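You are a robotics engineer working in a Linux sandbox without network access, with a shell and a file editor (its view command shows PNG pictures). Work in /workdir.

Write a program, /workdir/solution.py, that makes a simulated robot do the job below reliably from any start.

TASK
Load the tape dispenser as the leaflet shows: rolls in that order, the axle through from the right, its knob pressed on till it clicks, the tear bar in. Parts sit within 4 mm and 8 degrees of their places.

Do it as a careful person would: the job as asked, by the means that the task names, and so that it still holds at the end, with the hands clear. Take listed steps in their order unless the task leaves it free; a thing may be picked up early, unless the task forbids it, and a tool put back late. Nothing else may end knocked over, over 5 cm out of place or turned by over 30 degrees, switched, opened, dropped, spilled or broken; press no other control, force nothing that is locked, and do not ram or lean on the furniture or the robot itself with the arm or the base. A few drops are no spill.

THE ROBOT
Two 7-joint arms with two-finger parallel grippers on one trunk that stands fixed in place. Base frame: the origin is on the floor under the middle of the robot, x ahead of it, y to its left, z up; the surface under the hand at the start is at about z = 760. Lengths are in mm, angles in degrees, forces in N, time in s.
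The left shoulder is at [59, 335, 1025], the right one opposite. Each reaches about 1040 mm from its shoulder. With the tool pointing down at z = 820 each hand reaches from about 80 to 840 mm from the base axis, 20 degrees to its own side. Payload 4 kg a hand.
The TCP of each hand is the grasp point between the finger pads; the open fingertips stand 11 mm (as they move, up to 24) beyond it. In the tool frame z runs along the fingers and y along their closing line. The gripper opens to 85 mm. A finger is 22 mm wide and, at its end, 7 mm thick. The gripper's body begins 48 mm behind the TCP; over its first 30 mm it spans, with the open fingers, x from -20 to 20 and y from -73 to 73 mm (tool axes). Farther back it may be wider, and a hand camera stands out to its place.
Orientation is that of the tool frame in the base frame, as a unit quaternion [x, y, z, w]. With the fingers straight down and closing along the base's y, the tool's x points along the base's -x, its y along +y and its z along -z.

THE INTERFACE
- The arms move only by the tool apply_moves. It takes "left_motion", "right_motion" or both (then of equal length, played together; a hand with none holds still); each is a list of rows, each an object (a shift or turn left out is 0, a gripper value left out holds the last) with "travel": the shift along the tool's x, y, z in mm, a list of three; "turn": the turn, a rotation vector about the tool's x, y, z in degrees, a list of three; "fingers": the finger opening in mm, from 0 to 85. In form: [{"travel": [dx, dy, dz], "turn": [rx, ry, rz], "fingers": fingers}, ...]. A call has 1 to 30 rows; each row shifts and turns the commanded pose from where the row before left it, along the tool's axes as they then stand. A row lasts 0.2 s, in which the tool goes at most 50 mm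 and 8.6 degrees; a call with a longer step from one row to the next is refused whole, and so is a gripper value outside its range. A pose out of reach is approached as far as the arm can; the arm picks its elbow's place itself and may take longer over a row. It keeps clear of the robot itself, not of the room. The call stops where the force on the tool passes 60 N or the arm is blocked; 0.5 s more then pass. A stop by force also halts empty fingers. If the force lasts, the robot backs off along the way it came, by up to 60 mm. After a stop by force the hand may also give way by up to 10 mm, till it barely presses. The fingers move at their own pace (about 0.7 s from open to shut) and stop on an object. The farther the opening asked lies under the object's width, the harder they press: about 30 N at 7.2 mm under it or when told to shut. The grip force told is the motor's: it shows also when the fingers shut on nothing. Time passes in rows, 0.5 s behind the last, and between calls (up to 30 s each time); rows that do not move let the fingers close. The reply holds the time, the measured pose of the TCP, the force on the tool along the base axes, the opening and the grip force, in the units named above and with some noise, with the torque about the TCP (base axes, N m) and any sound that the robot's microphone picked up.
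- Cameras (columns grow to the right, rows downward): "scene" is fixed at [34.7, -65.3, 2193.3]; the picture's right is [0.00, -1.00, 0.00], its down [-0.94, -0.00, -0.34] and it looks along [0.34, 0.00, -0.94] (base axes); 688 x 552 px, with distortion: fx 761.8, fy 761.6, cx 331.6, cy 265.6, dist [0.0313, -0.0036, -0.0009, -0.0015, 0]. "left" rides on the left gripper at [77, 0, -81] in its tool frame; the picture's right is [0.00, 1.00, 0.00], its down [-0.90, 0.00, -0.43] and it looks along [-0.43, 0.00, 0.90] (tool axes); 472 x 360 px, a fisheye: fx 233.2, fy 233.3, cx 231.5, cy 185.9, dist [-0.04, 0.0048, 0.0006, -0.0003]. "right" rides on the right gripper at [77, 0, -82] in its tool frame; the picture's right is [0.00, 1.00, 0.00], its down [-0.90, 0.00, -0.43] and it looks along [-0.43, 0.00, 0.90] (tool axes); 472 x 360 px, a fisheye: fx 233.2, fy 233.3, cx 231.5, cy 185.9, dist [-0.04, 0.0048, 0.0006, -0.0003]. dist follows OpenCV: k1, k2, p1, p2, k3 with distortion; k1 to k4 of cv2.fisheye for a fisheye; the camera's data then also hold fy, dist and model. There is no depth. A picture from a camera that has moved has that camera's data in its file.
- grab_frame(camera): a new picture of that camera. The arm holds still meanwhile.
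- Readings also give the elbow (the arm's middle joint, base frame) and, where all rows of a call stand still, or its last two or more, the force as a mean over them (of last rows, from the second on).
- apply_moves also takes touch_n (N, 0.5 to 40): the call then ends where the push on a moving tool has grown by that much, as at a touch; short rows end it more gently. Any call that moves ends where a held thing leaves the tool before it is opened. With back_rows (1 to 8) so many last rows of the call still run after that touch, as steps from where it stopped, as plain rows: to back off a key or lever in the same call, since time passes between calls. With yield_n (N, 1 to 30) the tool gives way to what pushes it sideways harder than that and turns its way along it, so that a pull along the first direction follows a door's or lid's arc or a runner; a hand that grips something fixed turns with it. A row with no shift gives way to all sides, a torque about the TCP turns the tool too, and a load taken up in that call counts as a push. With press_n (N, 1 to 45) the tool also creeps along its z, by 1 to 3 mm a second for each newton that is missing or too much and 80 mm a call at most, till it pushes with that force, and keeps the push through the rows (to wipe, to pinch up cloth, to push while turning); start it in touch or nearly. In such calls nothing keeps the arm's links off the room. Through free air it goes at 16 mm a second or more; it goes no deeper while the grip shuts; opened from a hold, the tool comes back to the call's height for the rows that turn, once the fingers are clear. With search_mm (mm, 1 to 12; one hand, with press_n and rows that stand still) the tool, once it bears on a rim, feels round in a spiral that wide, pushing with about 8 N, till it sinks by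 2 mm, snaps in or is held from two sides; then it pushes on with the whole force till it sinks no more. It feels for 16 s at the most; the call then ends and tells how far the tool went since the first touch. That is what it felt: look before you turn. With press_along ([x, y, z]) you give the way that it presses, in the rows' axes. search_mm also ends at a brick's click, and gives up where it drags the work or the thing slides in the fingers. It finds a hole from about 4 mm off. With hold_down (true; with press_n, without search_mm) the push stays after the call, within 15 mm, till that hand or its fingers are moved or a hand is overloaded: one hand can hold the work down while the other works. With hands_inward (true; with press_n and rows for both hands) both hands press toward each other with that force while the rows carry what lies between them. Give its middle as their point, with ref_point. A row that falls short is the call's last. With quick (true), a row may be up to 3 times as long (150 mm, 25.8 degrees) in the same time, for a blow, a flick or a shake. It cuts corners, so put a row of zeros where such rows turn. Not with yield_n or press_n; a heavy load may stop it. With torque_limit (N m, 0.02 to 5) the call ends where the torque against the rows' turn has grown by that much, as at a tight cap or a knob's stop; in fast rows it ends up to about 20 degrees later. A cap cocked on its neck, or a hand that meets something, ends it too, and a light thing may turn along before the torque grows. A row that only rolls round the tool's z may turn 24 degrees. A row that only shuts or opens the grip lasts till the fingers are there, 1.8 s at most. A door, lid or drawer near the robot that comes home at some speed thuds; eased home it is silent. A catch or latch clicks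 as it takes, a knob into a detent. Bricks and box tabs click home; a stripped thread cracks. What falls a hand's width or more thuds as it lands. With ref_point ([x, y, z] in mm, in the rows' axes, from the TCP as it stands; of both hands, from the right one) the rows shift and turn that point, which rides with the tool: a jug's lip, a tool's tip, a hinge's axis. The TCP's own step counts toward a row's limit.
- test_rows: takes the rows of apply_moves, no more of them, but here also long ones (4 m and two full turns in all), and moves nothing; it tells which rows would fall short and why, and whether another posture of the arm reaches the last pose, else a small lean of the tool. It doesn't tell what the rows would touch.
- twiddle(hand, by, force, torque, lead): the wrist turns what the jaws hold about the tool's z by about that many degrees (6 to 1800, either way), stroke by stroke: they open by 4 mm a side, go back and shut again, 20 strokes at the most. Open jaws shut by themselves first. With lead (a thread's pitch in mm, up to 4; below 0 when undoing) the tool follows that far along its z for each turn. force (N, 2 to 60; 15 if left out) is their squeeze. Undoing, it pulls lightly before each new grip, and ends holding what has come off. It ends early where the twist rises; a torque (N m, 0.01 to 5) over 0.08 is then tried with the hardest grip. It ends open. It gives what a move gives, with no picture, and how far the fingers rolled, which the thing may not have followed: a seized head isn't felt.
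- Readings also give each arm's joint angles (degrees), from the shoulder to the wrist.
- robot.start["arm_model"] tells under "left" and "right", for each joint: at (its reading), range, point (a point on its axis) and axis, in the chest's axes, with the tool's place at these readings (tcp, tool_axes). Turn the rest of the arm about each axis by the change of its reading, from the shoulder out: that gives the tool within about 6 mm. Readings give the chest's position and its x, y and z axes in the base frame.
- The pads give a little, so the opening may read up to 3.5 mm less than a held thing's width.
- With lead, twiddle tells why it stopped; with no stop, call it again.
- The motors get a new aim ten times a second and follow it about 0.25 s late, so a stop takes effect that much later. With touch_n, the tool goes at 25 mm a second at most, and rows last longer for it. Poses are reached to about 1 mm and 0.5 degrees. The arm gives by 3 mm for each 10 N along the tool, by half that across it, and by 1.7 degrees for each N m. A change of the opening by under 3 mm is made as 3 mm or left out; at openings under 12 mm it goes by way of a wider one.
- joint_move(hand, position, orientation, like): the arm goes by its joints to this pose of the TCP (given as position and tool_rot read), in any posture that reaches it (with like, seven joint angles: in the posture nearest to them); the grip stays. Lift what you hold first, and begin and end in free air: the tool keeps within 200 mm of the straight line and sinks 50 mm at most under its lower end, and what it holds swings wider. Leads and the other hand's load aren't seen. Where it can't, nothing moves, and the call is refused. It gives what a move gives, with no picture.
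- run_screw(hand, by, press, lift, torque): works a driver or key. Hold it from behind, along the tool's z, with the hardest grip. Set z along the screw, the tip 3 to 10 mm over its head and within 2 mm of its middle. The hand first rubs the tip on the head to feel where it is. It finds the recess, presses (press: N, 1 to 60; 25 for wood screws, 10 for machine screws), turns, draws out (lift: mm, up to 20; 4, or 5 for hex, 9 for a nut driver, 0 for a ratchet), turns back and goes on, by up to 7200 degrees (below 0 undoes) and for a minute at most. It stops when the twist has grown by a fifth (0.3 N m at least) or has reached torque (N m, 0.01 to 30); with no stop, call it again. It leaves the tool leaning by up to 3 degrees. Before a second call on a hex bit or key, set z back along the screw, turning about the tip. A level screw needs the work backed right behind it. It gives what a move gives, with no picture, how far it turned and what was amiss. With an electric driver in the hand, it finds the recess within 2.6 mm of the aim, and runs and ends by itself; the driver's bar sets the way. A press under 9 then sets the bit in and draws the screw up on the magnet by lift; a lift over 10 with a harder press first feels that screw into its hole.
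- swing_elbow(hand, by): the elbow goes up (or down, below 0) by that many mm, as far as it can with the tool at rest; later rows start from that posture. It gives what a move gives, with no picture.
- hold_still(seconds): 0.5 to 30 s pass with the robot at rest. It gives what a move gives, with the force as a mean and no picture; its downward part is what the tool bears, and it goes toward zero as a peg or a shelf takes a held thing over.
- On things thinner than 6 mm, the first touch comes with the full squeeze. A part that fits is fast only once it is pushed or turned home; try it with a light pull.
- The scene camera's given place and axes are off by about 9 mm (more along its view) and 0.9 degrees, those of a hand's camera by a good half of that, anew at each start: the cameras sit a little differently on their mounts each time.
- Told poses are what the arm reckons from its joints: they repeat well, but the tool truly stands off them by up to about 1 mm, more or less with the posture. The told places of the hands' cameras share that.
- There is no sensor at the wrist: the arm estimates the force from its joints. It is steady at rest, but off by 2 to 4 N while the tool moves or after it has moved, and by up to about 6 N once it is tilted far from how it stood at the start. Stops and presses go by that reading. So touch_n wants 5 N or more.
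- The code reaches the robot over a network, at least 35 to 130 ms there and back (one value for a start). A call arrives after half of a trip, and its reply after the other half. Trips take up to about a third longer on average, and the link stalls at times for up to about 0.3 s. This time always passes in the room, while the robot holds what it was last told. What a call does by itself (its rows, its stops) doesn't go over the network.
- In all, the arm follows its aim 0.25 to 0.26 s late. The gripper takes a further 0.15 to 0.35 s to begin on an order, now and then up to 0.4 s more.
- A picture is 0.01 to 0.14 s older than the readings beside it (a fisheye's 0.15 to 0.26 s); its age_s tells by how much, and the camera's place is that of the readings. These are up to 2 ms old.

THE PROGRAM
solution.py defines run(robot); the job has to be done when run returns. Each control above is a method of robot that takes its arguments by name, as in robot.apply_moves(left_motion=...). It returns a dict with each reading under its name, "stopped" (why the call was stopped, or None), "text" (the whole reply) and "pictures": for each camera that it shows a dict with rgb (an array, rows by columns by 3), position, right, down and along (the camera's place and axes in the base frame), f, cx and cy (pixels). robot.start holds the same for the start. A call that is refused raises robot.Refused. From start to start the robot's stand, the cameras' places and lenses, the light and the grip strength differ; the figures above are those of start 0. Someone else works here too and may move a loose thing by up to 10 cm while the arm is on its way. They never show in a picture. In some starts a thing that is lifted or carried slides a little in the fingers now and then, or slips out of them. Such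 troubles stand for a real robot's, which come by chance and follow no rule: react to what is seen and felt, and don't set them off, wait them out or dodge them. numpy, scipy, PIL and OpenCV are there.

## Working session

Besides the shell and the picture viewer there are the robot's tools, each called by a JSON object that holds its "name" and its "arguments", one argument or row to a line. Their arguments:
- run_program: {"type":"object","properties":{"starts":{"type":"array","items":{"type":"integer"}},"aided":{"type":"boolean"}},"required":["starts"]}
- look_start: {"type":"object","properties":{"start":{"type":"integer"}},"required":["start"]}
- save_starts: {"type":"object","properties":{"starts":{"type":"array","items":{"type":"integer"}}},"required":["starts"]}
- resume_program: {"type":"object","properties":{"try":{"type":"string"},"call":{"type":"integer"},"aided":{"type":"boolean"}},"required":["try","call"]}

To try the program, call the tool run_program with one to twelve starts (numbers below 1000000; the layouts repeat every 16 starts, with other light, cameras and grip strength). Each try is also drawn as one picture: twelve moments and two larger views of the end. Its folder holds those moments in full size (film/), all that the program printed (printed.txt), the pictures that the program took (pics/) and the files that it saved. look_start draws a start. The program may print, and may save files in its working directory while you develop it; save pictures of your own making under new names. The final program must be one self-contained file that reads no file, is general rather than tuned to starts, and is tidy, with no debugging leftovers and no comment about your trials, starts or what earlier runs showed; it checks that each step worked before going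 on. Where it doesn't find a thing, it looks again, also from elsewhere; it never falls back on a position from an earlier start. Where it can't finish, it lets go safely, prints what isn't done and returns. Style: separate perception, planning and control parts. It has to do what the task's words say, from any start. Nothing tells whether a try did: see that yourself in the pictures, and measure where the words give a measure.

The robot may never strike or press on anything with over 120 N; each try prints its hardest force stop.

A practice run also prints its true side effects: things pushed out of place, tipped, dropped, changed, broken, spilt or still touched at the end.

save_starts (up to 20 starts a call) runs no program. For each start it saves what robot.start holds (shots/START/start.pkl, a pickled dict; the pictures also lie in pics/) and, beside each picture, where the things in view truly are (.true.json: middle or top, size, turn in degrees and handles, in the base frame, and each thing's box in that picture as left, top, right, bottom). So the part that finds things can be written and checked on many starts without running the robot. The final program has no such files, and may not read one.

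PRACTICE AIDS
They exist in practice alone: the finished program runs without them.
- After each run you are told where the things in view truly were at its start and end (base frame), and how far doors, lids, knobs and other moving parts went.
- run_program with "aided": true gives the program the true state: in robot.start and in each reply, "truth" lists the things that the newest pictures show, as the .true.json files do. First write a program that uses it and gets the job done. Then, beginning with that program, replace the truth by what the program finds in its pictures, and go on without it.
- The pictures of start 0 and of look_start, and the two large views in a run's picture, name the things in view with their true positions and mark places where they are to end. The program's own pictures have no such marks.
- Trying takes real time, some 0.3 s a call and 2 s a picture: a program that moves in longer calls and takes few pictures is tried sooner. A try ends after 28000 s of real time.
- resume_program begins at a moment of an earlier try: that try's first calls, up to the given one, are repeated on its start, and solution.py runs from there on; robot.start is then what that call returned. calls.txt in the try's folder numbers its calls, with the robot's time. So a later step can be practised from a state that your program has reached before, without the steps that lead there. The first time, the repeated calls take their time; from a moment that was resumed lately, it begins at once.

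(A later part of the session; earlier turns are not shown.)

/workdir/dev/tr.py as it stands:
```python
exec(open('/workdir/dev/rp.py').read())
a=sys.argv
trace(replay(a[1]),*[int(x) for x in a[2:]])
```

{"name": "run_program", "arguments": {
  "starts": [16,17,18,19,20,21,22,23,24,25,26,27]
}}

```text
start 16: the program ran to its end; ended at 285 s after 171 calls; force stops 0; side effects: none; picture: runs/013_start16/film.png
truly, at the start (base frame, mm): teal tape roll middle [623.0, 144.0, 794.0], turned 0.0 degrees; yellow tape roll middle [513.0, 48.0, 794.0], turned 0.0 degrees; purple tape roll middle [513.0, 96.0, 794.0], turned 0.0 degrees; red tape roll middle [513.0, 192.0, 794.0], turned 0.0 degrees; green tape roll middle [623.0, 96.0, 794.0], turned 0.0 degrees; orange tape roll middle [513.0, 144.0, 794.0], turned 0.0 degrees; blue tape roll middle [623.0, 192.0, 794.0], turned 0.0 degrees; wooden axle middle [513.0, -390.0, 796.0], turned 0.0 degrees; tear bar middle [500.0, -150.0, 783.0], turned -90.0 degrees; red axle knob middle [514.0, -10.0, 785.0], turned 180.0 degrees; black tape roll middle [513.0, 240.0, 794.0], turned 0.0 degrees; pink tape roll middle [623.0, 240.0, 794.0], turned 0.0 degrees; tape stand middle [607.0, -110.0, 799.0], turned -90.0 degrees; tape project board middle [575.0, -130.0, 776.0], turned -90.0 degrees; tape dispenser leaflet middle [782.0, 250.0, 893.0], turned -90.0 degrees; green marker middle [775.0, -140.0, 789.0], turned -179.0 degrees
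truly, at the end (base frame, mm): teal tape roll middle [620.0, -46.0, 808.0], turned 0.0 degrees; yellow tape roll middle [619.0, -68.0, 808.0], turned 0.0 degrees; purple tape roll middle [618.0, -89.0, 807.0], turned 0.0 degrees; red tape roll middle [620.0, -110.0, 808.0], turned -1.0 degrees; green tape roll middle [620.0, -131.0, 808.0], turned 1.0 degrees; orange tape roll middle [618.0, -151.0, 808.0], turned -2.0 degrees; blue tape roll middle [621.0, -172.0, 808.0], turned -180.0 degrees; wooden axle middle [620.0, -115.0, 807.0], turned 0.0 degrees; tear bar middle [574.0, -109.0, 811.0], turned -91.0 degrees; red axle knob middle [621.0, -2.0, 807.0], turned 179.0 degrees; black tape roll middle [513.0, 240.0, 794.0], turned 0.0 degrees; pink tape roll middle [623.0, 240.0, 794.0], turned 0.0 degrees; tape project board middle [575.0, -130.0, 776.0], turned -90.0 degrees; tape stand middle [607.0, -109.0, 799.0], turned -90.0 degrees; tape dispenser leaflet middle [782.0, 250.0, 893.0], turned -90.0 degrees
The dispenser is loaded.

start 17: the program ran to its end; ended at 309 s after 167 calls; force stops 0; side effects: none; picture: runs/013_start17/film.png
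truly, at the start (base frame, mm): teal tape roll middle [574.0, 194.0, 794.0], turned 0.0 degrees; yellow tape roll middle [463.0, 98.0, 794.0], turned 0.0 degrees; purple tape roll middle [464.0, 146.0, 794.0], turned 0.0 degrees; red tape roll middle [464.0, 242.0, 794.0], turned 0.0 degrees; green tape roll middle [574.0, 146.0, 794.0], turned 0.0 degrees; orange tape roll middle [464.0, 194.0, 794.0], turned 0.0 degrees; blue tape roll middle [574.0, 242.0, 794.0], turned 0.0 degrees; wooden axle middle [463.0, -340.0, 796.0], turned 0.0 degrees; tear bar middle [450.0, -100.0, 783.0], turned -90.0 degrees; red axle knob middle [464.0, 40.0, 785.0], turned 180.0 degrees; black tape roll middle [464.0, 290.0, 794.0], turned 0.0 degrees; pink tape roll middle [574.0, 290.0, 794.0], turned 0.0 degrees; tape dispenser leaflet middle [732.0, 300.0, 893.0], turned -90.0 degrees; tape stand middle [557.0, -60.0, 799.0], turned -90.0 degrees; tape project board middle [525.0, -80.0, 776.0], turned -90.0 degrees; green marker middle [725.0, -90.0, 789.0], turned -179.0 degrees
truly, at the end (base frame, mm): teal tape roll middle [568.0, 3.0, 808.0], turned 0.0 degrees; yellow tape roll middle [571.0, -19.0, 808.0], turned -1.0 degrees; purple tape roll middle [572.0, -39.0, 808.0], turned -179.0 degrees; red tape roll middle [571.0, -60.0, 808.0], turned 180.0 degrees; green tape roll middle [568.0, -81.0, 808.0], turned 1.0 degrees; orange tape roll middle [569.0, -102.0, 808.0], turned -1.0 degrees; blue tape roll middle [572.0, -123.0, 808.0], turned -180.0 degrees; wooden axle middle [463.0, -341.0, 796.0], turned 0.0 degrees; tear bar middle [450.0, -100.0, 783.0], turned -90.0 degrees; red axle knob middle [464.0, 40.0, 785.0], turned 180.0 degrees; black tape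 roll middle [464.0, 290.0, 794.0], turned 0.0 degrees; pink tape roll middle [574.0, 290.0, 794.0], turned 0.0 degrees; tape dispenser leaflet middle [732.0, 300.0, 893.0], turned -90.0 degrees; tape project board middle [525.0, -80.0, 776.0], turned -90.0 degrees; tape stand middle [557.0, -60.0, 799.0], turned -90.0 degrees; cap of the green marker middle [726.0, -141.0, 790.0], turned -179.0 degrees
the axle: the stand is not seen beside the axle
the axle: the stand is not seen beside the axle
the axle: the stand is not seen beside the axle
the axle: the stand is not seen beside the axle
the axle: the stand is not seen beside the axle
the axle: the stand is not seen beside the axle
Not done: the axle, the knob, the tear bar, the final check

start 18: the program ran to its end; ended at 288 s after 171 calls; force stops 0; side effects: none; picture: runs/013_start18/film.png
truly, at the start (base frame, mm): teal tape roll middle [723.0, 44.0, 794.0], turned 0.0 degrees; yellow tape roll middle [613.0, -52.0, 794.0], turned 0.0 degrees; purple tape roll middle [613.0, -4.0, 794.0], turned 0.0 degrees; red tape roll middle [613.0, 92.0, 794.0], turned 0.0 degrees; green tape roll middle [723.0, -4.0, 794.0], turned 0.0 degrees; orange tape roll middle [613.0, 44.0, 794.0], turned 0.0 degrees; blue tape roll middle [723.0, 92.0, 794.0], turned 0.0 degrees; wooden axle middle [613.0, -491.0, 796.0], turned 0.0 degrees; tear bar middle [600.0, -250.0, 783.0], turned -90.0 degrees; red axle knob middle [614.0, -110.0, 785.0], turned 180.0 degrees; black tape roll middle [614.0, 140.0, 794.0], turned 0.0 degrees; pink tape roll middle [724.0, 140.0, 794.0], turned 0.0 degrees; tape project board middle [675.0, -230.0, 776.0], turned -90.0 degrees; tape stand middle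 [707.0, -210.0, 799.0], turned -90.0 degrees
truly, at the end (base frame, mm): teal tape roll middle [719.0, -146.0, 808.0], turned -179.0 degrees; yellow tape roll middle [719.0, -167.0, 808.0], turned 0.0 degrees; purple tape roll middle [719.0, -188.0, 808.0], turned 0.0 degrees; red tape roll middle [722.0, -209.0, 808.0], turned 180.0 degrees; green tape roll middle [721.0, -230.0, 808.0], turned 180.0 degrees; orange tape roll middle [720.0, -252.0, 808.0], turned -1.0 degrees; blue tape roll middle [721.0, -272.0, 808.0], turned 180.0 degrees; wooden axle middle [720.0, -216.0, 807.0], turned 0.0 degrees; tear bar middle [675.0, -209.0, 811.0], turned -90.0 degrees; red axle knob middle [721.0, -102.0, 807.0], turned 180.0 degrees; black tape roll middle [614.0, 140.0, 794.0], turned 0.0 degrees; tape project board middle [675.0, -230.0, 776.0], turned -90.0 degrees; tape stand middle [707.0, -210.0, 799.0], turned -90.0 degrees; pink tape roll middle [724.0, 140.0, 794.0], turned 0.0 degrees
The dispenser is loaded.

start 19: the program ran to its end; ended at 304 s after 169 calls; force stops 0; side effects: none; picture: runs/013_start19/film.png
truly, at the start (base frame, mm): teal tape roll middle [623.0, 94.0, 794.0], turned 0.0 degrees; yellow tape roll middle [513.0, -2.0, 794.0], turned 0.0 degrees; purple tape roll middle [513.0, 46.0, 794.0], turned 0.0 degrees; red tape roll middle [513.0, 142.0, 794.0], turned 0.0 degrees; green tape roll middle [623.0, 46.0, 794.0], turned 0.0 degrees; orange tape roll middle [513.0, 94.0, 794.0], turned 0.0 degrees; blue tape roll middle [623.0, 142.0, 794.0], turned 0.0 degrees; wooden axle middle [513.0, -440.0, 796.0], turned 0.0 degrees; tear bar middle [500.0, -200.0, 783.0], turned -90.0 degrees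; red axle knob middle [514.0, -60.0, 785.0], turned 180.0 degrees; black tape roll middle [513.0, 190.0, 794.0], turned 0.0 degrees; pink tape roll middle [623.0, 190.0, 794.0], turned 0.0 degrees; tape project board middle [575.0, -180.0, 776.0], turned -90.0 degrees; tape stand middle [607.0, -160.0, 799.0], turned -90.0 degrees
truly, at the end (base frame, mm): teal tape roll middle [619.0, -97.0, 808.0], turned -1.0 degrees; yellow tape roll middle [619.0, -118.0, 808.0], turned 0.0 degrees; purple tape roll middle [618.0, -139.0, 807.0], turned 0.0 degrees; red tape roll middle [618.0, -160.0, 808.0], turned 0.0 degrees; green tape roll middle [618.0, -182.0, 808.0], turned 0.0 degrees; orange tape roll middle [622.0, -202.0, 808.0], turned -180.0 degrees; blue tape roll middle [621.0, -223.0, 808.0], turned 180.0 degrees; wooden axle middle [513.0, -440.0, 796.0], turned 0.0 degrees; tear bar middle [500.0, -200.0, 783.0], turned -90.0 degrees; red axle knob middle [514.0, -60.0, 785.0], turned 180.0 degrees; black tape roll middle [513.0, 190.0, 794.0], turned 0.0 degrees; tape project board middle [575.0, -180.0, 776.0], turned -90.0 degrees; pink tape roll middle [623.0, 190.0, 794.0], turned 0.0 degrees; tape stand middle [607.0, -160.0, 799.0], turned -90.0 degrees; tape dispenser leaflet middle [782.0, 200.0, 893.0], turned -90.0 degrees; cap of the green marker middle [776.0, -241.0, 790.0], turned -179.0 degrees
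the axle: the stand is not seen beside the axle
the axle: the stand is not seen beside the axle
the axle: the stand is not seen beside the axle
the axle: the stand is not seen beside the axle
the axle: the stand is not seen beside the axle
the axle: the stand is not seen beside the axle
Not done: the axle, the knob, the tear bar, the final check

start 20: the program ran to its end; ended at 301 s after 172 calls; force stops 0; side effects: none; picture: runs/013_start20/film.png
truly, at the start (base frame, mm): teal tape roll middle [724.0, 194.0, 794.0], turned 0.0 degrees; yellow tape roll middle [613.0, 98.0, 794.0], turned 0.0 degrees; purple tape roll middle [614.0, 146.0, 794.0], turned 0.0 degrees; red tape roll middle [614.0, 242.0, 794.0], turned 0.0 degrees; green tape roll middle [724.0, 146.0, 794.0], turned 0.0 degrees; orange tape roll middle [614.0, 194.0, 794.0], turned 0.0 degrees; blue tape roll middle [724.0, 242.0, 794.0], turned 0.0 degrees; wooden axle middle [613.0, -341.0, 796.0], turned 0.0 degrees; tear bar middle [600.0, -100.0, 783.0], turned -90.0 degrees; red axle knob middle [614.0, 40.0, 785.0], turned 180.0 degrees; black tape roll middle [614.0, 290.0, 794.0], turned 0.0 degrees; pink tape roll middle [724.0, 290.0, 794.0], turned 0.0 degrees; tape project board middle [675.0, -80.0, 776.0], turned -90.0 degrees; tape stand middle [707.0, -60.0, 799.0], turned -90.0 degrees
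truly, at the end (base frame, mm): teal tape roll middle [721.0, 3.0, 808.0], turned 0.0 degrees; yellow tape roll middle [722.0, -19.0, 807.0], turned 0.0 degrees; purple tape roll middle [719.0, -39.0, 808.0], turned 0.0 degrees; red tape roll middle [722.0, -61.0, 807.0], turned 0.0 degrees; green tape roll middle [720.0, -81.0, 808.0], turned 0.0 degrees; orange tape roll middle [722.0, -103.0, 808.0], turned 0.0 degrees; blue tape roll middle [722.0, -123.0, 808.0], turned 0.0 degrees; wooden axle middle [721.0, -66.0, 807.0], turned 0.0 degrees; tear bar middle [675.0, -59.0, 811.0], turned -90.0 degrees; red axle knob middle [721.0, 47.0, 807.0], turned 180.0 degrees; black tape roll middle [614.0, 290.0, 794.0], turned 0.0 degrees; pink tape roll middle [724.0, 290.0, 794.0], turned 0.0 degrees; tape project board middle [675.0, -80.0, 776.0], turned -90.0 degrees
The dispenser is loaded.

start 21: the program ran to its end; ended at 304 s after 170 calls; force stops 0; side effects: none; picture: runs/013_start21/film.png
truly, at the start (base frame, mm): teal tape roll middle [723.0, 94.0, 794.0], turned 0.0 degrees; yellow tape roll middle [613.0, -2.0, 794.0], turned 0.0 degrees; purple tape roll middle [613.0, 46.0, 794.0], turned 0.0 degrees; red tape roll middle [614.0, 142.0, 794.0], turned 0.0 degrees; green tape roll middle [723.0, 46.0, 794.0], turned 0.0 degrees; orange tape roll middle [613.0, 94.0, 794.0], turned 0.0 degrees; blue tape roll middle [724.0, 142.0, 794.0], turned 0.0 degrees; wooden axle middle [613.0, -441.0, 796.0], turned 0.0 degrees; tear bar middle [600.0, -200.0, 783.0], turned -90.0 degrees; red axle knob middle [614.0, -60.0, 785.0], turned 180.0 degrees; black tape roll middle [614.0, 190.0, 794.0], turned 0.0 degrees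; tape project board middle [675.0, -180.0, 776.0], turned -90.0 degrees; tape stand middle [707.0, -160.0, 799.0], turned -90.0 degrees; pink tape roll middle [724.0, 190.0, 794.0], turned 0.0 degrees
truly, at the end (base frame, mm): teal tape roll middle [723.0, -97.0, 807.0], turned -1.0 degrees; yellow tape roll middle [722.0, -119.0, 808.0], turned -1.0 degrees; purple tape roll middle [719.0, -140.0, 807.0], turned -1.0 degrees; red tape roll middle [721.0, -160.0, 808.0], turned 179.0 degrees; green tape roll middle [719.0, -181.0, 808.0], turned 179.0 degrees; orange tape roll middle [722.0, -203.0, 807.0], turned 179.0 degrees; blue tape roll middle [720.0, -223.0, 808.0], turned 179.0 degrees; wooden axle middle [721.0, -166.0, 807.0], turned -1.0 degrees; tear bar middle [676.0, -158.0, 811.0], turned -90.0 degrees; red axle knob middle [722.0, -52.0, 807.0], turned 179.0 degrees; black tape roll middle [614.0, 190.0, 794.0], turned 0.0 degrees; tape project board middle [675.0, -180.0, 776.0], turned -90.0 degrees; pink tape roll middle [724.0, 190.0, 794.0], turned 0.0 degrees; tape stand middle [708.0, -160.0, 799.0], turned -91.0 degrees
The dispenser is loaded.

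start 22: the program ran to its end; ended at 293 s after 170 calls; force stops 0; side effects: none; picture: runs/013_start22/film.png
truly, at the start (base frame, mm): teal tape roll middle [624.0, 144.0, 794.0], turned 0.0 degrees; yellow tape roll middle [513.0, 48.0, 794.0], turned 0.0 degrees; purple tape roll middle [513.0, 96.0, 794.0], turned 0.0 degrees; red tape roll middle [514.0, 192.0, 794.0], turned 0.0 degrees; green tape roll middle [623.0, 96.0, 794.0], turned 0.0 degrees; orange tape roll middle [514.0, 144.0, 794.0], turned 0.0 degrees; blue tape roll middle [624.0, 192.0, 794.0], turned 0.0 degrees; wooden axle middle [513.0, -391.0, 796.0], turned 0.0 degrees; tear bar middle [500.0, -150.0, 783.0], turned -90.0 degrees; red axle knob middle [514.0, -10.0, 785.0], turned 180.0 degrees; black tape roll middle [514.0, 240.0, 794.0], turned 0.0 degrees; pink tape roll middle [624.0, 240.0, 794.0], turned 0.0 degrees; tape stand middle [607.0, -110.0, 799.0], turned -90.0 degrees; tape project board middle [575.0, -130.0, 776.0], turned -90.0 degrees; tape dispenser leaflet middle [782.0, 250.0, 893.0], turned -90.0 degrees; green marker middle [775.0, -140.0, 789.0], turned -179.0 degrees
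truly, at the end (base frame, mm): teal tape roll middle [619.0, -47.0, 807.0], turned 0.0 degrees; yellow tape roll middle [619.0, -67.0, 807.0], turned -2.0 degrees; purple tape roll middle [619.0, -88.0, 808.0], turned 0.0 degrees; red tape roll middle [621.0, -110.0, 808.0], turned 0.0 degrees; green tape roll middle [619.0, -131.0, 808.0], turned 0.0 degrees; orange tape roll middle [621.0, -152.0, 808.0], turned 180.0 degrees; blue tape roll middle [619.0, -173.0, 808.0], turned -180.0 degrees; wooden axle middle [620.0, -116.0, 807.0], turned 0.0 degrees; tear bar middle [574.0, -109.0, 811.0], turned -90.0 degrees; red axle knob middle [621.0, -3.0, 807.0], turned 180.0 degrees; black tape roll middle [514.0, 240.0, 794.0], turned 0.0 degrees; pink tape roll middle [624.0, 240.0, 794.0], turned 0.0 degrees; tape project board middle [575.0, -130.0, 776.0], turned -90.0 degrees; tape stand middle [607.0, -110.0, 799.0], turned -90.0 degrees; tape dispenser leaflet middle [782.0, 250.0, 893.0], turned -90.0 degrees
The dispenser is loaded.

start 23: the program ran to its end; ended at 278 s after 169 calls; force stops 0; side effects: none; picture: runs/013_start23/film.png
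truly, at the start (base frame, mm): teal tape roll middle [574.0, 194.0, 794.0], turned 0.0 degrees; yellow tape roll middle [463.0, 98.0, 794.0], turned 0.0 degrees; purple tape roll middle [464.0, 146.0, 794.0], turned 0.0 degrees; red tape roll middle [464.0, 242.0, 794.0], turned 0.0 degrees; green tape roll middle [574.0, 146.0, 794.0], turned 0.0 degrees; orange tape roll middle [464.0, 194.0, 794.0], turned 0.0 degrees; blue tape roll middle [574.0, 242.0, 794.0], turned 0.0 degrees; wooden axle middle [463.0, -340.0, 796.0], turned 0.0 degrees; tear bar middle [450.0, -100.0, 783.0], turned -90.0 degrees; red axle knob middle [464.0, 40.0, 785.0], turned 180.0 degrees; tape stand middle [557.0, -60.0, 799.0], turned -90.0 degrees; black tape roll middle [464.0, 290.0, 794.0], turned 0.0 degrees; tape project board middle [525.0, -80.0, 776.0], turned -90.0 degrees; pink tape roll middle [574.0, 290.0, 794.0], turned 0.0 degrees; tape dispenser leaflet middle [732.0, 300.0, 893.0], turned -90.0 degrees; green marker middle [725.0, -90.0, 789.0], turned -179.0 degrees
truly, at the end (base frame, mm): teal tape roll middle [568.0, 4.0, 808.0], turned 0.0 degrees; yellow tape roll middle [569.0, -18.0, 808.0], turned 0.0 degrees; purple tape roll middle [569.0, -38.0, 807.0], turned 0.0 degrees; red tape roll middle [569.0, -60.0, 808.0], turned 0.0 degrees; green tape roll middle [569.0, -80.0, 807.0], turned 0.0 degrees; orange tape roll middle [569.0, -102.0, 808.0], turned 0.0 degrees; blue tape roll middle [569.0, -122.0, 807.0], turned 0.0 degrees; wooden axle middle [570.0, -65.0, 807.0], turned 0.0 degrees; tear bar middle [525.0, -59.0, 811.0], turned -90.0 degrees; red axle knob middle [570.0, 48.0, 807.0], turned -180.0 degrees; black tape roll middle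 [464.0, 290.0, 794.0], turned 0.0 degrees; pink tape roll middle [574.0, 290.0, 794.0], turned 0.0 degrees; tape dispenser leaflet middle [732.0, 300.0, 893.0], turned -90.0 degrees; tape project board middle [525.0, -80.0, 776.0], turned -90.0 degrees; tape stand middle [557.0, -60.0, 799.0], turned -90.0 degrees; cap of the green marker middle [726.0, -141.0, 790.0], turned -179.0 degrees
The dispenser is loaded.

start 24: the program ran to its end; ended at 260 s after 148 calls; force stops 0; side effects: none; picture: runs/013_start24/film.png
truly, at the start (base frame, mm): teal tape roll middle [723.0, 44.0, 794.0], turned 0.0 degrees; yellow tape roll middle [613.0, -52.0, 794.0], turned 0.0 degrees; purple tape roll middle [613.0, -4.0, 794.0], turned 0.0 degrees; red tape roll middle [613.0, 92.0, 794.0], turned 0.0 degrees; green tape roll middle [723.0, -4.0, 794.0], turned 0.0 degrees; orange tape roll middle [613.0, 44.0, 794.0], turned 0.0 degrees; blue tape roll middle [723.0, 92.0, 794.0], turned 0.0 degrees; wooden axle middle [613.0, -491.0, 796.0], turned 0.0 degrees; tear bar middle [600.0, -250.0, 783.0], turned -90.0 degrees; red axle knob middle [614.0, -110.0, 785.0], turned 180.0 degrees; black tape roll middle [614.0, 140.0, 794.0], turned 0.0 degrees; pink tape roll middle [724.0, 140.0, 794.0], turned 0.0 degrees; tape project board middle [675.0, -230.0, 776.0], turned -90.0 degrees; tape stand middle [707.0, -210.0, 799.0], turned -90.0 degrees
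truly, at the end (base frame, mm): teal tape roll middle [720.0, -148.0, 807.0], turned 180.0 degrees; yellow tape roll middle [718.0, -169.0, 807.0], turned 0.0 degrees; purple tape roll middle [719.0, -189.0, 808.0], turned 0.0 degrees; red tape roll middle [721.0, -211.0, 808.0], turned 180.0 degrees; green tape roll middle [731.0, 42.0, 784.0], turned -91.0 degrees; orange tape roll middle [613.0, 44.0, 794.0], turned 0.0 degrees; blue tape roll middle [723.0, 92.0, 794.0], turned 0.0 degrees; wooden axle middle [613.0, -491.0, 796.0], turned 0.0 degrees; tear bar middle [600.0, -250.0, 783.0], turned -90.0 degrees; red axle knob middle [614.0, -110.0, 785.0], turned 180.0 degrees; black tape roll middle [614.0, 140.0, 794.0], turned 0.0 degrees; tape project board middle [675.0, -230.0, 776.0], turned -90.0 degrees; tape stand middle [707.0, -210.0, 799.0], turned -90.0 degrees; pink tape roll middle [724.0, 140.0, 794.0], turned 0.0 degrees
roll 5: stopped in row 5 (right hand): the held thing left the tool; the commanded pose is now the measured one
roll 5: the roll is not found
roll 5: the roll is not found
roll 5: the roll is not found
roll 5: the roll is not found
roll 5: the roll is not found
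Not done: roll 5, roll 6, roll 7, the axle, the knob, the tear bar, the final check

start 25: the program ran to its end; ended at 302 s after 175 calls; force stops 0; side effects: none; picture: runs/013_start25/film.png
truly, at the start (base frame, mm): teal tape roll middle [623.0, 94.0, 794.0], turned 0.0 degrees; yellow tape roll middle [513.0, -2.0, 794.0], turned 0.0 degrees; purple tape roll middle [513.0, 46.0, 794.0], turned 0.0 degrees; red tape roll middle [513.0, 142.0, 794.0], turned 0.0 degrees; green tape roll middle [623.0, 46.0, 794.0], turned 0.0 degrees; orange tape roll middle [513.0, 94.0, 794.0], turned 0.0 degrees; blue tape roll middle [623.0, 142.0, 794.0], turned 0.0 degrees; wooden axle middle [513.0, -440.0, 796.0], turned 0.0 degrees; tear bar middle [500.0, -200.0, 783.0], turned -90.0 degrees; red axle knob middle [514.0, -60.0, 785.0], turned 180.0 degrees; black tape roll middle [513.0, 190.0, 794.0], turned 0.0 degrees; tape stand middle [607.0, -160.0, 799.0], turned -90.0 degrees; tape project board middle [575.0, -180.0, 776.0], turned -90.0 degrees; pink tape roll middle [623.0, 190.0, 794.0], turned 0.0 degrees
truly, at the end (base frame, mm): teal tape roll middle [619.0, -97.0, 808.0], turned 0.0 degrees; yellow tape roll middle [618.0, -118.0, 808.0], turned 0.0 degrees; purple tape roll middle [618.0, -138.0, 807.0], turned 0.0 degrees; red tape roll middle [618.0, -159.0, 807.0], turned 0.0 degrees; green tape roll middle [618.0, -180.0, 808.0], turned 0.0 degrees; orange tape roll middle [618.0, -201.0, 808.0], turned 0.0 degrees; blue tape roll middle [619.0, -221.0, 808.0], turned -179.0 degrees; wooden axle middle [620.0, -165.0, 807.0], turned 0.0 degrees; tear bar middle [574.0, -159.0, 811.0], turned -89.0 degrees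; red axle knob middle [619.0, -52.0, 807.0], turned -180.0 degrees; black tape roll middle [514.0, 190.0, 794.0], turned 0.0 degrees; tape project board middle [575.0, -180.0, 776.0], turned -90.0 degrees; pink tape roll middle [624.0, 190.0, 794.0], turned 0.0 degrees; tape stand middle [607.0, -159.0, 799.0], turned -90.0 degrees; tape dispenser leaflet middle [782.0, 200.0, 893.0], turned -90.0 degrees; cap of the green marker middle [776.0, -241.0, 790.0], turned -179.0 degrees
The dispenser is loaded.

start 26: the program ran to its end; ended at 315 s after 186 calls; force stops 0; side effects: none; picture: runs/013_start26/film.png
truly, at the start (base frame, mm): teal tape roll middle [724.0, 194.0, 794.0], turned 0.0 degrees; yellow tape roll middle [613.0, 98.0, 794.0], turned 0.0 degrees; purple tape roll middle [614.0, 146.0, 794.0], turned 0.0 degrees; red tape roll middle [614.0, 242.0, 794.0], turned 0.0 degrees; green tape roll middle [724.0, 146.0, 794.0], turned 0.0 degrees; orange tape roll middle [614.0, 194.0, 794.0], turned 0.0 degrees; blue tape roll middle [724.0, 242.0, 794.0], turned 0.0 degrees; wooden axle middle [613.0, -341.0, 796.0], turned 0.0 degrees; tear bar middle [600.0, -100.0, 783.0], turned -90.0 degrees; red axle knob middle [614.0, 40.0, 785.0], turned 180.0 degrees; black tape roll middle [614.0, 290.0, 794.0], turned 0.0 degrees; pink tape roll middle [724.0, 290.0, 794.0], turned 0.0 degrees; tape project board middle [675.0, -80.0, 776.0], turned -90.0 degrees; tape stand middle [707.0, -60.0, 799.0], turned -90.0 degrees
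truly, at the end (base frame, mm): teal tape roll middle [721.0, 3.0, 808.0], turned 0.0 degrees; yellow tape roll middle [722.0, -18.0, 807.0], turned 0.0 degrees; purple tape roll middle [719.0, -39.0, 808.0], turned 0.0 degrees; red tape roll middle [719.0, -60.0, 808.0], turned 0.0 degrees; green tape roll middle [720.0, -80.0, 808.0], turned 0.0 degrees; orange tape roll middle [719.0, -102.0, 808.0], turned 0.0 degrees; blue tape roll middle [719.0, -123.0, 808.0], turned 0.0 degrees; wooden axle middle [721.0, -66.0, 807.0], turned 0.0 degrees; tear bar middle [675.0, -59.0, 811.0], turned -90.0 degrees; red axle knob middle [721.0, 48.0, 807.0], turned 180.0 degrees; black tape roll middle [614.0, 290.0, 794.0], turned 0.0 degrees; pink tape roll middle [724.0, 290.0, 794.0], turned 0.0 degrees; tape project board middle [675.0, -80.0, 776.0], turned -90.0 degrees
The dispenser is loaded.

start 27: the program ran to its end; ended at 357 s after 216 calls; force stops 0; side effects: none; picture: runs/013_start27/film.png
truly, at the start (base frame, mm): teal tape roll middle [723.0, 94.0, 794.0], turned 0.0 degrees; yellow tape roll middle [613.0, -2.0, 794.0], turned 0.0 degrees; purple tape roll middle [613.0, 46.0, 794.0], turned 0.0 degrees; red tape roll middle [614.0, 142.0, 794.0], turned 0.0 degrees; green tape roll middle [723.0, 46.0, 794.0], turned 0.0 degrees; orange tape roll middle [613.0, 94.0, 794.0], turned 0.0 degrees; blue tape roll middle [724.0, 142.0, 794.0], turned 0.0 degrees; wooden axle middle [613.0, -441.0, 796.0], turned 0.0 degrees; tear bar middle [600.0, -200.0, 783.0], turned -90.0 degrees; red axle knob middle [614.0, -60.0, 785.0], turned 180.0 degrees; tape project board middle [675.0, -180.0, 776.0], turned -90.0 degrees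; tape stand middle [707.0, -160.0, 799.0], turned -90.0 degrees; black tape roll middle [614.0, 190.0, 794.0], turned 0.0 degrees; pink tape roll middle [724.0, 190.0, 794.0], turned 0.0 degrees
truly, at the end (base frame, mm): teal tape roll middle [721.0, -97.0, 807.0], turned -1.0 degrees; yellow tape roll middle [719.0, -117.0, 808.0], turned -1.0 degrees; purple tape roll middle [720.0, -138.0, 808.0], turned 179.0 degrees; red tape roll middle [721.0, -160.0, 807.0], turned 179.0 degrees; green tape roll middle [718.0, -181.0, 808.0], turned 179.0 degrees; orange tape roll middle [720.0, -202.0, 808.0], turned 179.0 degrees; blue tape roll middle [717.0, -223.0, 808.0], turned 179.0 degrees; wooden axle middle [719.0, -165.0, 807.0], turned 179.0 degrees; tear bar middle [674.0, -158.0, 811.0], turned -91.0 degrees; red axle knob middle [720.0, -51.0, 807.0], turned 179.0 degrees; black tape roll middle [614.0, 190.0, 794.0], turned 0.0 degrees; tape project board middle [675.0, -180.0, 776.0], turned -90.0 degrees; pink tape roll middle [724.0, 190.0, 794.0], turned 0.0 degrees; tape stand middle [706.0, -159.0, 799.0], turned -91.0 degrees
the tear bar: the tear bar does not go into its grooves
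the tear bar: the tear bar does not go into its grooves
the tear bar: the tear bar does not go into its grooves
The dispenser is loaded.
```

```bash
cd /workdir; (for k in 17 19 24 27 16 18; do python3 dev/tr.py 013_start$k > runs/013_start$k/trace.txt; done) & (for k in 26 25 20 21 22 23; do python3 dev/tr.py 013_start$k > runs/013_start$k/trace.txt; done); wait; cat runs/013_start16/trace.txt | cut -c1-330
```

```text
0 #3 10s l find_stand | #4 right  
1 #6 20s r find_stand | board 0.65 [578, -129, 772] | stand 0.58 [608, -107, 772]
2 #9 27s r calibrate<find_stand | 
3 #11 30s r calibrate<find_stand | 
4 #14 37s l calibrate<find_stand | 
5 #16 41s l calibrate<find_stand | 
6 #18 44s l view_board<read_order | 
7 #20 47s l view_board<read_order | 
8 #23 53s r view_board<read_order | 
9 #26 58s l read_order | panel 0.84 [720, 123, 815]
10 #28 63s l aim_at<fetch<LR | roll0 0.80 [0.2, 0.2, -0.7] | #30 8  l:d[0.0, 0.3, -0.4] F[0, -1, 1]
11 #33 70s l see_in_hand<hover<LR | roll0 0.81 [-0.0, -1.3, -0.3] | stand 0.83 [0.3, 0.7, -0.0] | #35 8  l:d[0.1, 0.2, 0.1] F[0, 1, 2]
12 #37 75s l confirm<LR | stand 0.83 [-0.2, -0.3, -0.1] | roll0 0.72 [-0.0, 0.4, 1.3]
13 #39 77s l aim_at<fetch<LR | roll6 0.82 [-0.7, 0.7, 0.8] | #41 8  l:d[-0.4, -0.1, 0.0] F[0, -1, -1]
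14 #44 84s l see_in_hand<hover<LR | roll6 0.69 [1.0, -0.9, -1.5] | stand 0.82 [-0.2, -0.4, -0.0] | #46 8  l:d[0.2, -0.4, -0.4] F[-1, 0, 0]
15 #48 89s l confirm<LR | stand 0.80 [-0.1, 0.1, 0.0] | roll6 0.78 [-0.8, -1.0, 0.8]
16 #50 91s l aim_at<fetch<LR | roll5 0.84 [0.1, 0.5, -0.0] | #52 8  l:d[0.2, 0.0, 0.1] F[0, -1, 0]
17 #55 99s l see_in_hand<hover<LR | roll5 0.75 [0.6, -0.7, -1.1] | stand 0.78 [-0.6, -0.2, -0.0] | #57 8  l:d[-0.6, -0.7, -0.1] F[0, 1, 1]
18 #59 103s l confirm<LR | stand 0.78 [0.6, -0.3, 0.1] | roll5 0.68 [-1.4, -1.0, 0.8]
19 #61 106s l aim_at<fetch<LR | roll4 0.86 [0.1, 0.4, 0.2] | #63 8  l:d[-0.5, 0.1, -0.3] F[0, -1, 0]
20 #66 114s l see_in_hand<hover<LR | roll4 0.78 [0.4, -0.4, -0.4] | stand 0.78 [-0.7, -0.2, -0.1] | #68 8  l:d[-0.0, 0.3, -0.4] F[0, 0, 0]
21 #70 119s l confirm<LR | stand 0.78 [0.4, -0.1, 0.1] | roll4 0.70 [0.1, -0.1, 0.5]
22 #72 121s l aim_at<fetch<LR | roll7 0.84 [0.2, 0.7, 0.5] | #74 8  l:d[0.9, -0.0, 0.0] F[-1, -1, 1]
23 #77 129s l see_in_hand<hover<LR | roll7 0.76 [0.3, -1.7, -0.5] | stand 0.73 [-0.1, -0.1, -0.1] | #79 8  l:d[0.0, 0.2, -0.2] F[0, 0, 1]
24 #81 133s l confirm<LR | stand 0.78 [0.5, 0.3, 0.2] | roll7 0.68 [1.0, -0.3, 1.5]
25 #84 141s r aim_at<fetch<LR | roll1 0.87 [0.0, 0.8, 0.7] | #86 8  r:d[-0.1, 0.1, 0.5] F[0, 0, 1]
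26 #89 149s r see_in_hand<hover<LR | roll1 0.62 [-0.2, -0.2, 1.2] | stand 0.66 [0.3, 0.3, -0.2] | #91 8  r:d[-0.0, 0.7, 0.3] F[-1, -2, 2]
27 #93 153s r confirm<LR | stand 0.63 [0.1, 0.4, 0.1] | roll1 0.64 [-1.2, 0.3, -0.0]
28 #95 156s r aim_at<fetch<LR | roll2 0.83 [0.6, 0.3, 0.6] | #97 8  r:d[-0.3, -0.1, 0.2] F[0, -1, 1]
29 #100 165s r see_in_hand<hover<LR | roll2 0.72 [1.6, -0.5, -2.6] | stand 0.77 [-0.4, 0.3, -0.0] | #102 8  r:d[0.2, -0.4, 0.4] F[-1, 0, 3]
30 #104 170s r confirm<LR | stand 0.85 [0.5, 0.4, -0.1] | roll2 0.79 [1.5, -0.9, 0.4]
31 #106 173s r view_board<hunt<fetch<thread_axle<insert_axle | axle 0.58 [514, -492, 796]
32 #108 177s r aim_at<fetch<thread_axle<insert_axle | axle 0.64 [1.1, 0.7, 0.8] | #110 8  r:d[-0.4, 0.1, 0.2] F[0, -1, 1]
33 #113 185s r see_in_hand<hover<thread_axle<insert_axle | axle 0.69 [0.0, 0.1, 0.0, -1.0, 0.0, 0.4] | stand 0.72 [-0.7, -1.2, -0.0]
34 #116 193s l sight_axle<thread_axle<insert_axle | axle 0.58 [1.0] | #120 10  r:d[0.8, -63.9, 0.5] F[0, -1, -1] | #121 10  r:d[0.1, -2.0, 1.0] F[0, -4, 0]
35 #124 214s r confirm<insert_axle | stand 0.73 [-0.3, 1.1, -0.3] | axle 0.71 [0.1]
36 #127 220s r view_board<hunt<fetch<press_knob | knob 0.79 [514, -10, 786]
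37 #130 226s l aim_at<fetch<press_knob | knob 0.79 [-0.6, 0.5, 0.4] | #132 8  l:d[-0.2, -0.1, -0.2] F[1, 0, -1]
38 #135 233s l see_in_hand<hover<press_knob | stand 0.83 [0.4, -1.2, 0.2]
39 #137 235s l see_in_hand<press_knob | knob 0.76 [-0.2]
40 #139 239s r aim_at<hold_head<press_knob | stand 0.73 [-0.6, 0.9, -0.2] | axle 0.68 [-0.3] | #141 8  r:d[0.4, -0.6, 0.1] F[0, 1, 1]
41 #144 245s l see_in_hand<hover<press_knob | stand 0.84 [0.4, -0.2, 0.3] | #147 20  snapl:d[1.4, -0.7, -0.0] F[-4, 19, 4] r:d[1.1, -0.9, 0.5] F[-2, -18, 2] | #148 1  l:d[-1.2, 0.8, 0.5] F[0, 0, -2] r:d[-0.8, 0.3, 0.6] F[1, -1, 0]
42 #151 257s l confirm<press_knob | stand 0.89 [0.5, -0.1, -0.1] | knob 0.60 [0.8]
43 #154 263s r view_board<hunt<fetch<insert_bar | tear bar 0.61 [501, -150, 784]
44 #156 267s r aim_at<fetch<insert_bar | tear bar 0.63 [-1.1, -0.2, 0.3] | #158 8  r:d[-0.1, -0.1, -0.5] F[-1, 0, 2]
45 #161 274s r see_in_hand<hover<insert_bar | tear bar 0.82 [0.1, 0.0, 0.2] | stand 0.67 [-0.6, 0.5, -0.2]
46 #163 275s r see_in_hand<hover<insert_bar | tear bar 0.82 [0.0, -0.0, 0.0] | stand 0.67 [-0.2, 0.2, 0.1]
47 #165 276s r see_in_hand<hover<insert_bar | tear bar 0.79 [-0.0, -0.0, -0.0] | stand 0.67 [0.3, 0.1, -0.1] | #166 7  r:d[0.1, -0.7, 0.4] F[-1, -1, 3]
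48 #168 280s r confirm<insert_bar | stand 0.72 [0.1, 0.3, 0.1] | tear bar 0.80 [0.2, -0.5, -0.2]
49 #170 283s r view_stand<inspect | stand 0.60 [0.6, -0.6, 0.0] | "The dispenser is loaded."
```

View /workdir/runs/013_start16/film.png

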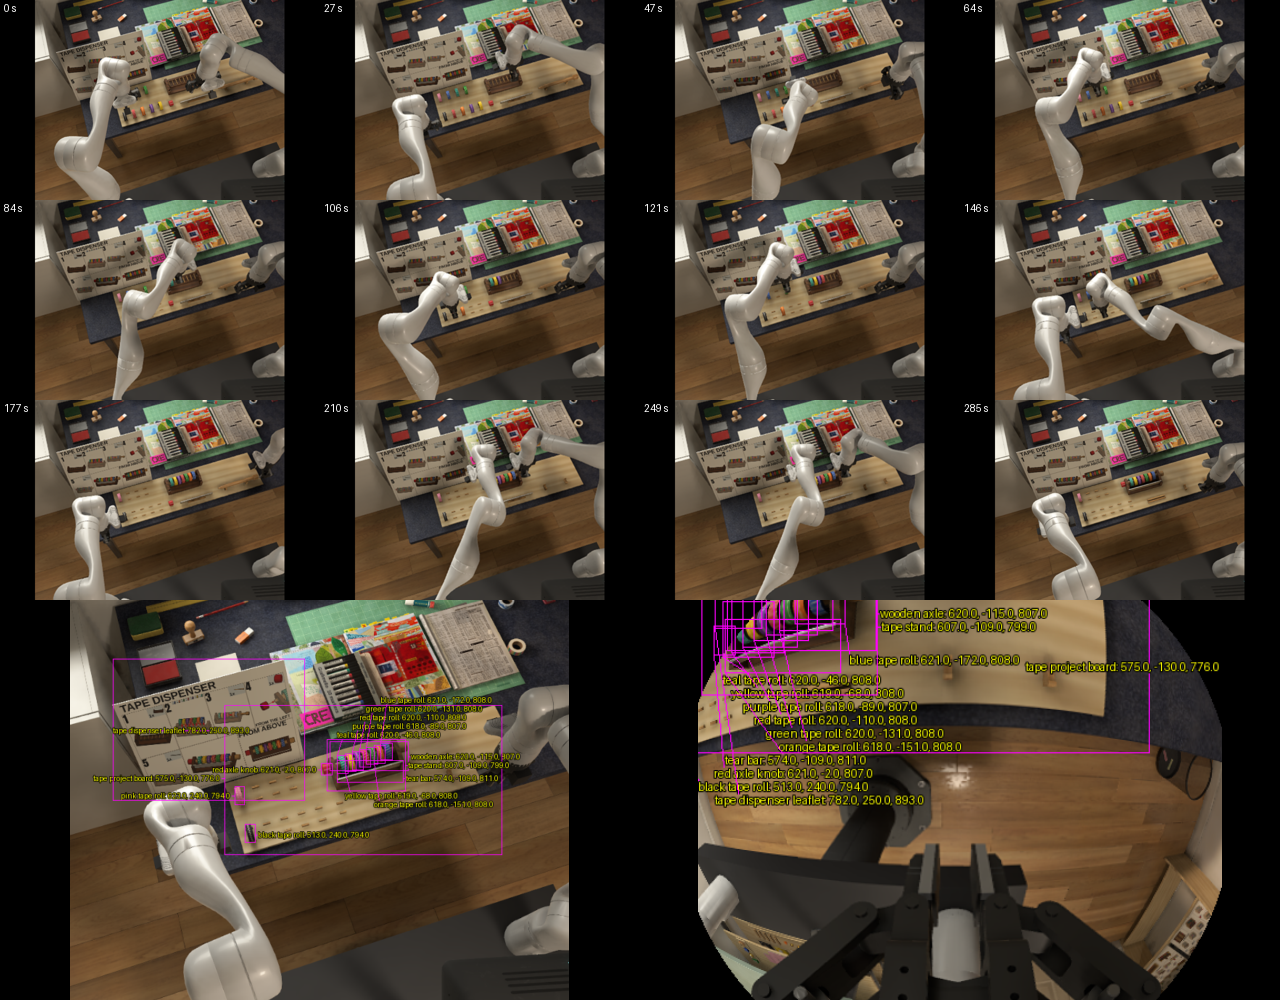

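```bash
cd /workdir && tail -n +22 runs/013_start24/trace.txt | head -9 | cut -c1-330; echo; tail -n +42 runs/013_start27/trace.txt | cut -c1-300; echo; grep -h "sight_axle" runs/013_*/trace.txt | cut -c1-250 | grep -v "not seen"; echo; grep -h "snap" runs/013_*/trace.txt | sed 's/.*press_knob | stand//' | sed 's/[lr]:d\[[^]]*\]//g' | cut -c1-250
```

```text
21 #71 131s r confirm<LR | stand 0.80 [0.2, -0.0, -0.0] | roll3 0.73 [1.0, -0.9, 0.8]
22 #73 134s r aim_at<fetch<LR | roll8 0.81 [0.4, 0.8, 0.4] | #75 8  r:d[0.2, -0.1, -0.3] F[-1, 1, 2] | #77  stopped in row 5 (right hand): the held thing left the tool; r:d[1.0, 178.1, 11.8] F[-1, -1, 0] | "ng left the tool; the commanded pose is now the measured one"
23 #79 144s r view_board<hunt<fetch<LR | roll8 0.00  | roll8 0.00 
24 #81 147s r view_board<hunt<fetch<LR | roll8 0.00  | roll8 0.00 
25 #84 152s l view_board<hunt<fetch<LR | roll8 0.34 [725, 39, 794] | roll8 0.00 
26 #87 158s r view_board<hunt<fetch<LR | roll8 0.00  | roll8 0.00 
27 #89 160s r view_board<hunt<fetch<LR | roll8 0.00  | roll8 0.00 
28 #91 163s r view_board<hunt<fetch<LR | roll8 0.00  | roll8 0.00  | "roll 5: the roll is not found"
29 #93 167s r view_board<hunt<fetch<LR | roll8 0.00  | roll8 0.00 

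41 #141 247s r aim_at<hold_head<press_knob | stand 0.78 [-0.1, 2.2, -0.3] | axle 0.73 [0.0] | #143 8  r:d[-0.6, -0.4, -0.1] F[0, 0, 0]
42 #146 254s l see_in_hand<hover<press_knob | stand 0.88 [0.2, -2.4, 0.4] | #149 20  snapl:d[3.3, -0.1, -0.1] F[-4, 19, 3] r:d[0.6, -0.7, 0.5] F[-1, -19, 0] | #150 1  l:d[-2.8, 0.0, 0.3] F[-1, 2, -2] r:d[-1.0, -0.3, 0.0] F[0, -3, 0]
43 #153 266s l confirm<press_knob | stand 0.91 [0.3, 0.9, 0.1] | knob 0.61 [0.9]
44 #156 273s r view_board<hunt<fetch<insert_bar | tear bar 0.56 [601, -202, 784] | tear bar 0.56 [601, -202, 784]
45 #158 277s r view_board<hunt<fetch<insert_bar | tear bar 0.55 [602, -198, 784] | tear bar 0.55 [602, -198, 784]
46 #161 285s l view_board<hunt<fetch<insert_bar | tear bar 0.39 [562, -145, 784] | tear bar 0.37 [562, -120, 784]
47 #164 292s r view_board<hunt<fetch<insert_bar | tear bar 0.52 [602, -201, 784] | tear bar 0.53 [602, -201, 784]
48 #167 299s l view_board<hunt<fetch<insert_bar | tear bar 0.32 [-7.0, 1.8, -3.4] | tear bar 0.33 [563, -66, 784]
49 #170 306s r view_board<hunt<fetch<insert_bar | tear bar 0.00  | tear bar 0.29 [-5.0, 5.4, 4.5]
50 #172 311s r aim_at<fetch<insert_bar | tear bar 0.56 [-1.2, 1.1, 0.4] | #174 8  r:d[-0.3, 0.1, 0.2] F[0, 0, 1]
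51 #177 317s r see_in_hand<hover<insert_bar | tear bar 0.73 [-0.1, -0.1, -0.1] | stand 0.65 [-0.5, 1.2, -0.1]
52 #179 319s r see_in_hand<hover<insert_bar | tear bar 0.71 [-0.0, -0.0, -0.0] | stand 0.67 [-0.1, -0.2, -0.2]
53 #181 320s r see_in_hand<hover<insert_bar | tear bar 0.70 [-0.1, -0.0, -0.1] | stand 0.67 [0.1, 0.0, 0.1] | #182 7 stopped in row 4 (right hand): the force on the tool changed r:d[0.1, 0.3, 18.4] F[0, 0, 0] | "the tear bar: the tear bar does not go into its grooves"
54 #184 323s r see_in_hand<hover<insert_bar | tear bar 0.72 [0.1, 0.2, -0.0] | stand 0.63 [-0.2, -0.3, -0.0]
55 #186 324s r see_in_hand<hover<insert_bar | tear bar 0.73 [0.0, -0.0, 0.0] | stand 0.67 [0.2, 0.2, -0.1]
56 #188 326s r see_in_hand<hover<insert_bar | tear bar 0.72 [-0.1, -0.0, -0.1] | stand 0.65 [-0.2, -0.2, 0.0] | #189 7 stopped in row 4 (right hand): the force on the tool changed r:d[0.6, 0.2, 21.0] F[-1, 1, 2] | "the tear bar: the tear bar does not go into its grooves" | #191 6  r:d[-0.1, 0.5, 0.2
57 #194 334s r aim_at<fetch<insert_bar | tear bar 0.56 [0.2, 0.3, 0.4] | #196 8  r:d[0.0, 0.5, 0.0] F[0, 0, 1]
58 #199 340s r see_in_hand<hover<insert_bar | tear bar 0.74 [-0.2, -0.6, -0.3] | stand 0.66 [-0.1, 0.4, 0.2]
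59 #201 342s r see_in_hand<hover<insert_bar | tear bar 0.73 [0.0, -0.1, 0.0] | stand 0.66 [0.0, -0.2, -0.1]
60 #203 343s r see_in_hand<hover<insert_bar | tear bar 0.72 [0.0, 0.1, 0.0] | stand 0.68 [-0.2, -0.1, -0.0] | #204 7 stopped in row 4 (right hand): the force on the tool changed r:d[0.8, 0.8, 20.0] F[0, 0, 0] | "the tear bar: the tear bar does not go into its grooves"
61 #206 346s r see_in_hand<hover<insert_bar | tear bar 0.77 [-0.0, 0.0, -0.1] | stand 0.66 [0.3, 0.1, 0.0]
62 #208 347s r see_in_hand<hover<insert_bar | tear bar 0.73 [0.2, -0.1, 0.2] | stand 0.66 [-0.4, 0.3, -0.1]
63 #210 348s r see_in_hand<hover<insert_bar | tear bar 0.73 [0.0, 0.1, 0.0] | stand 0.67 [0.2, -0.4, 0.0] | #211 7  r:d[-0.4, 0.1, 1.0] F[-1, 2, 2]
64 #213 352s r confirm<insert_bar | stand 0.69 [0.9, 0.6, 0.1] | tear bar 0.72 [0.1, 0.3, -0.2]
65 #215 355s r view_stand<inspect | stand 0.59 [-0.3, -0.4, -0.1] | "The dispenser is loaded."

34 #116 193s l sight_axle<thread_axle<insert_axle | axle 0.58 [1.0] | #120 10  r:d[0.8, -63.9, 0.5] F[0, -1, -1] | #121 10  r:d[0.1, -2.0, 1.0] F[0, -4, 0]
34 #116 191s l sight_axle<thread_axle<insert_axle | axle 0.55 [-0.2] | #120 10  r:d[0.1, -64.0, -0.0] F[1, -2, 0] | #121 10  r:d[0.8, -2.6, 1.1] F[-2, -4, 3]
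34 #116 200s l sight_axle<thread_axle<insert_axle | axle 0.56 [0.5] | #120 10  r:d[0.1, -64.5, -0.5] F[1, 0, -1] | #121 10  r:d[0.2, -2.2, 0.7] F[0, -4, 1]
34 #116 205s l sight_axle<thread_axle<insert_axle | axle 0.52 [0.5] | #120 10  r:d[-0.5, -65.1, 0.1] F[-1, -2, 0] | #121 10  r:d[-1.0, -2.4, 0.2] F[1, -2, -1]
34 #116 199s l sight_axle<thread_axle<insert_axle | axle 0.54 [0.3] | #120 10  r:d[-0.3, -64.9, -0.5] F[0, -1, 1] | #121 10  r:d[-0.5, -2.2, 0.1] F[1, -5, -1]
34 #116 189s l sight_axle<thread_axle<insert_axle | axle 0.57 [0.1] | #120 10  r:d[-0.6, -65.2, -0.2] F[0, 0, -2] | #121 10  r:d[-0.1, -2.6, -0.0] F[0, -6, 0]
34 #116 197s l sight_axle<thread_axle<insert_axle | axle 0.38 [-4.5] | #120 10  r:d[0.4, -64.6, 0.6] F[1, 3, -1] | #121 10  r:d[0.3, -3.6, 0.4] F[1, -4, -1]
34 #116 188s l sight_axle<thread_axle<insert_axle | axle 0.56 [0.8] | #120 10  r:d[-0.1, -64.5, -0.0] F[1, -1, 4] | #121 10  r:d[0.3, -2.6, -0.2] F[-2, -7, 4]
35 #118 199s l sight_axle<thread_axle<insert_axle | axle 0.48 [2.8] | #122 10  r:d[-0.8, -64.4, 0.3] F[0, -1, -1] | #123 10  r:d[-0.9, -1.9, 0.5] F[1, -4, -2]

 0.84 [0.4, -0.2, 0.3] | #147 20  snap F[-4, 19, 4]  F[-2, -18, 2] | #148 1   F[0, 0, -2]  F[1, -1, 0]
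 0.87 [-0.9, 1.0, -0.1] | #147 20  snap F[-6, 17, 5]  F[0, -19, 1] | #148 1   F[3, -2, 0]  F[0, -2, 1]
 0.89 [0.2, -0.9, 0.3] | #146 20  snap F[-4, 18, 5]  F[-3, -18, 1] | #147 1   F[2, 2, 2]  F[3, 1, 0]
 0.84 [0.5, -0.8, 0.2] | #147 20   F[-6, 16, 4]  F[-1, -20, -1] | #148 26  snap F[-8, 23, 6]  F[-2, -27, 0] | #149 1   F[2, -2, 0]  F[-1, -2, -1]
 0.79 [0.4, -0.7, 0.2] | #147 20   F[-4, 20, 4]  F[0, -18, 0] | #148 26  snap F[-6, 26, 6]  F[-1, -25, 1] | #149 1   F[1, 0, 0]  F[3, 1, 1]
 0.89 [-0.5, 0.3, 0.4] | #146 20   F[-5, 18, 5]  F[-2, -20, 2] | #147 26  snap F[-6, 24, 6]  F[-2, -26, 1] | #148 1   F[0, -1, -1]  F[0, 0, 0]
 0.86 [-0.7, -1.1, 0.2] | #147 20  snap F[-4, 19, 3]  F[0, -17, 1] | #148 1   F[1, 1, -2]  F[2, 0, 1]
 0.82 [0.5, 0.2, 0.3] | #146 20  snap F[-4, 16, 4]  F[-6, -18, 3] | #147 1   F[3, 1, -1]  F[0, -1, 4]
 0.88 [0.2, -2.4, 0.4] | #149 20  snap F[-4, 19, 3]  F[-1, -19, 0] | #150 1   F[-1, 2, -2]  F[0, -3, 0]
```

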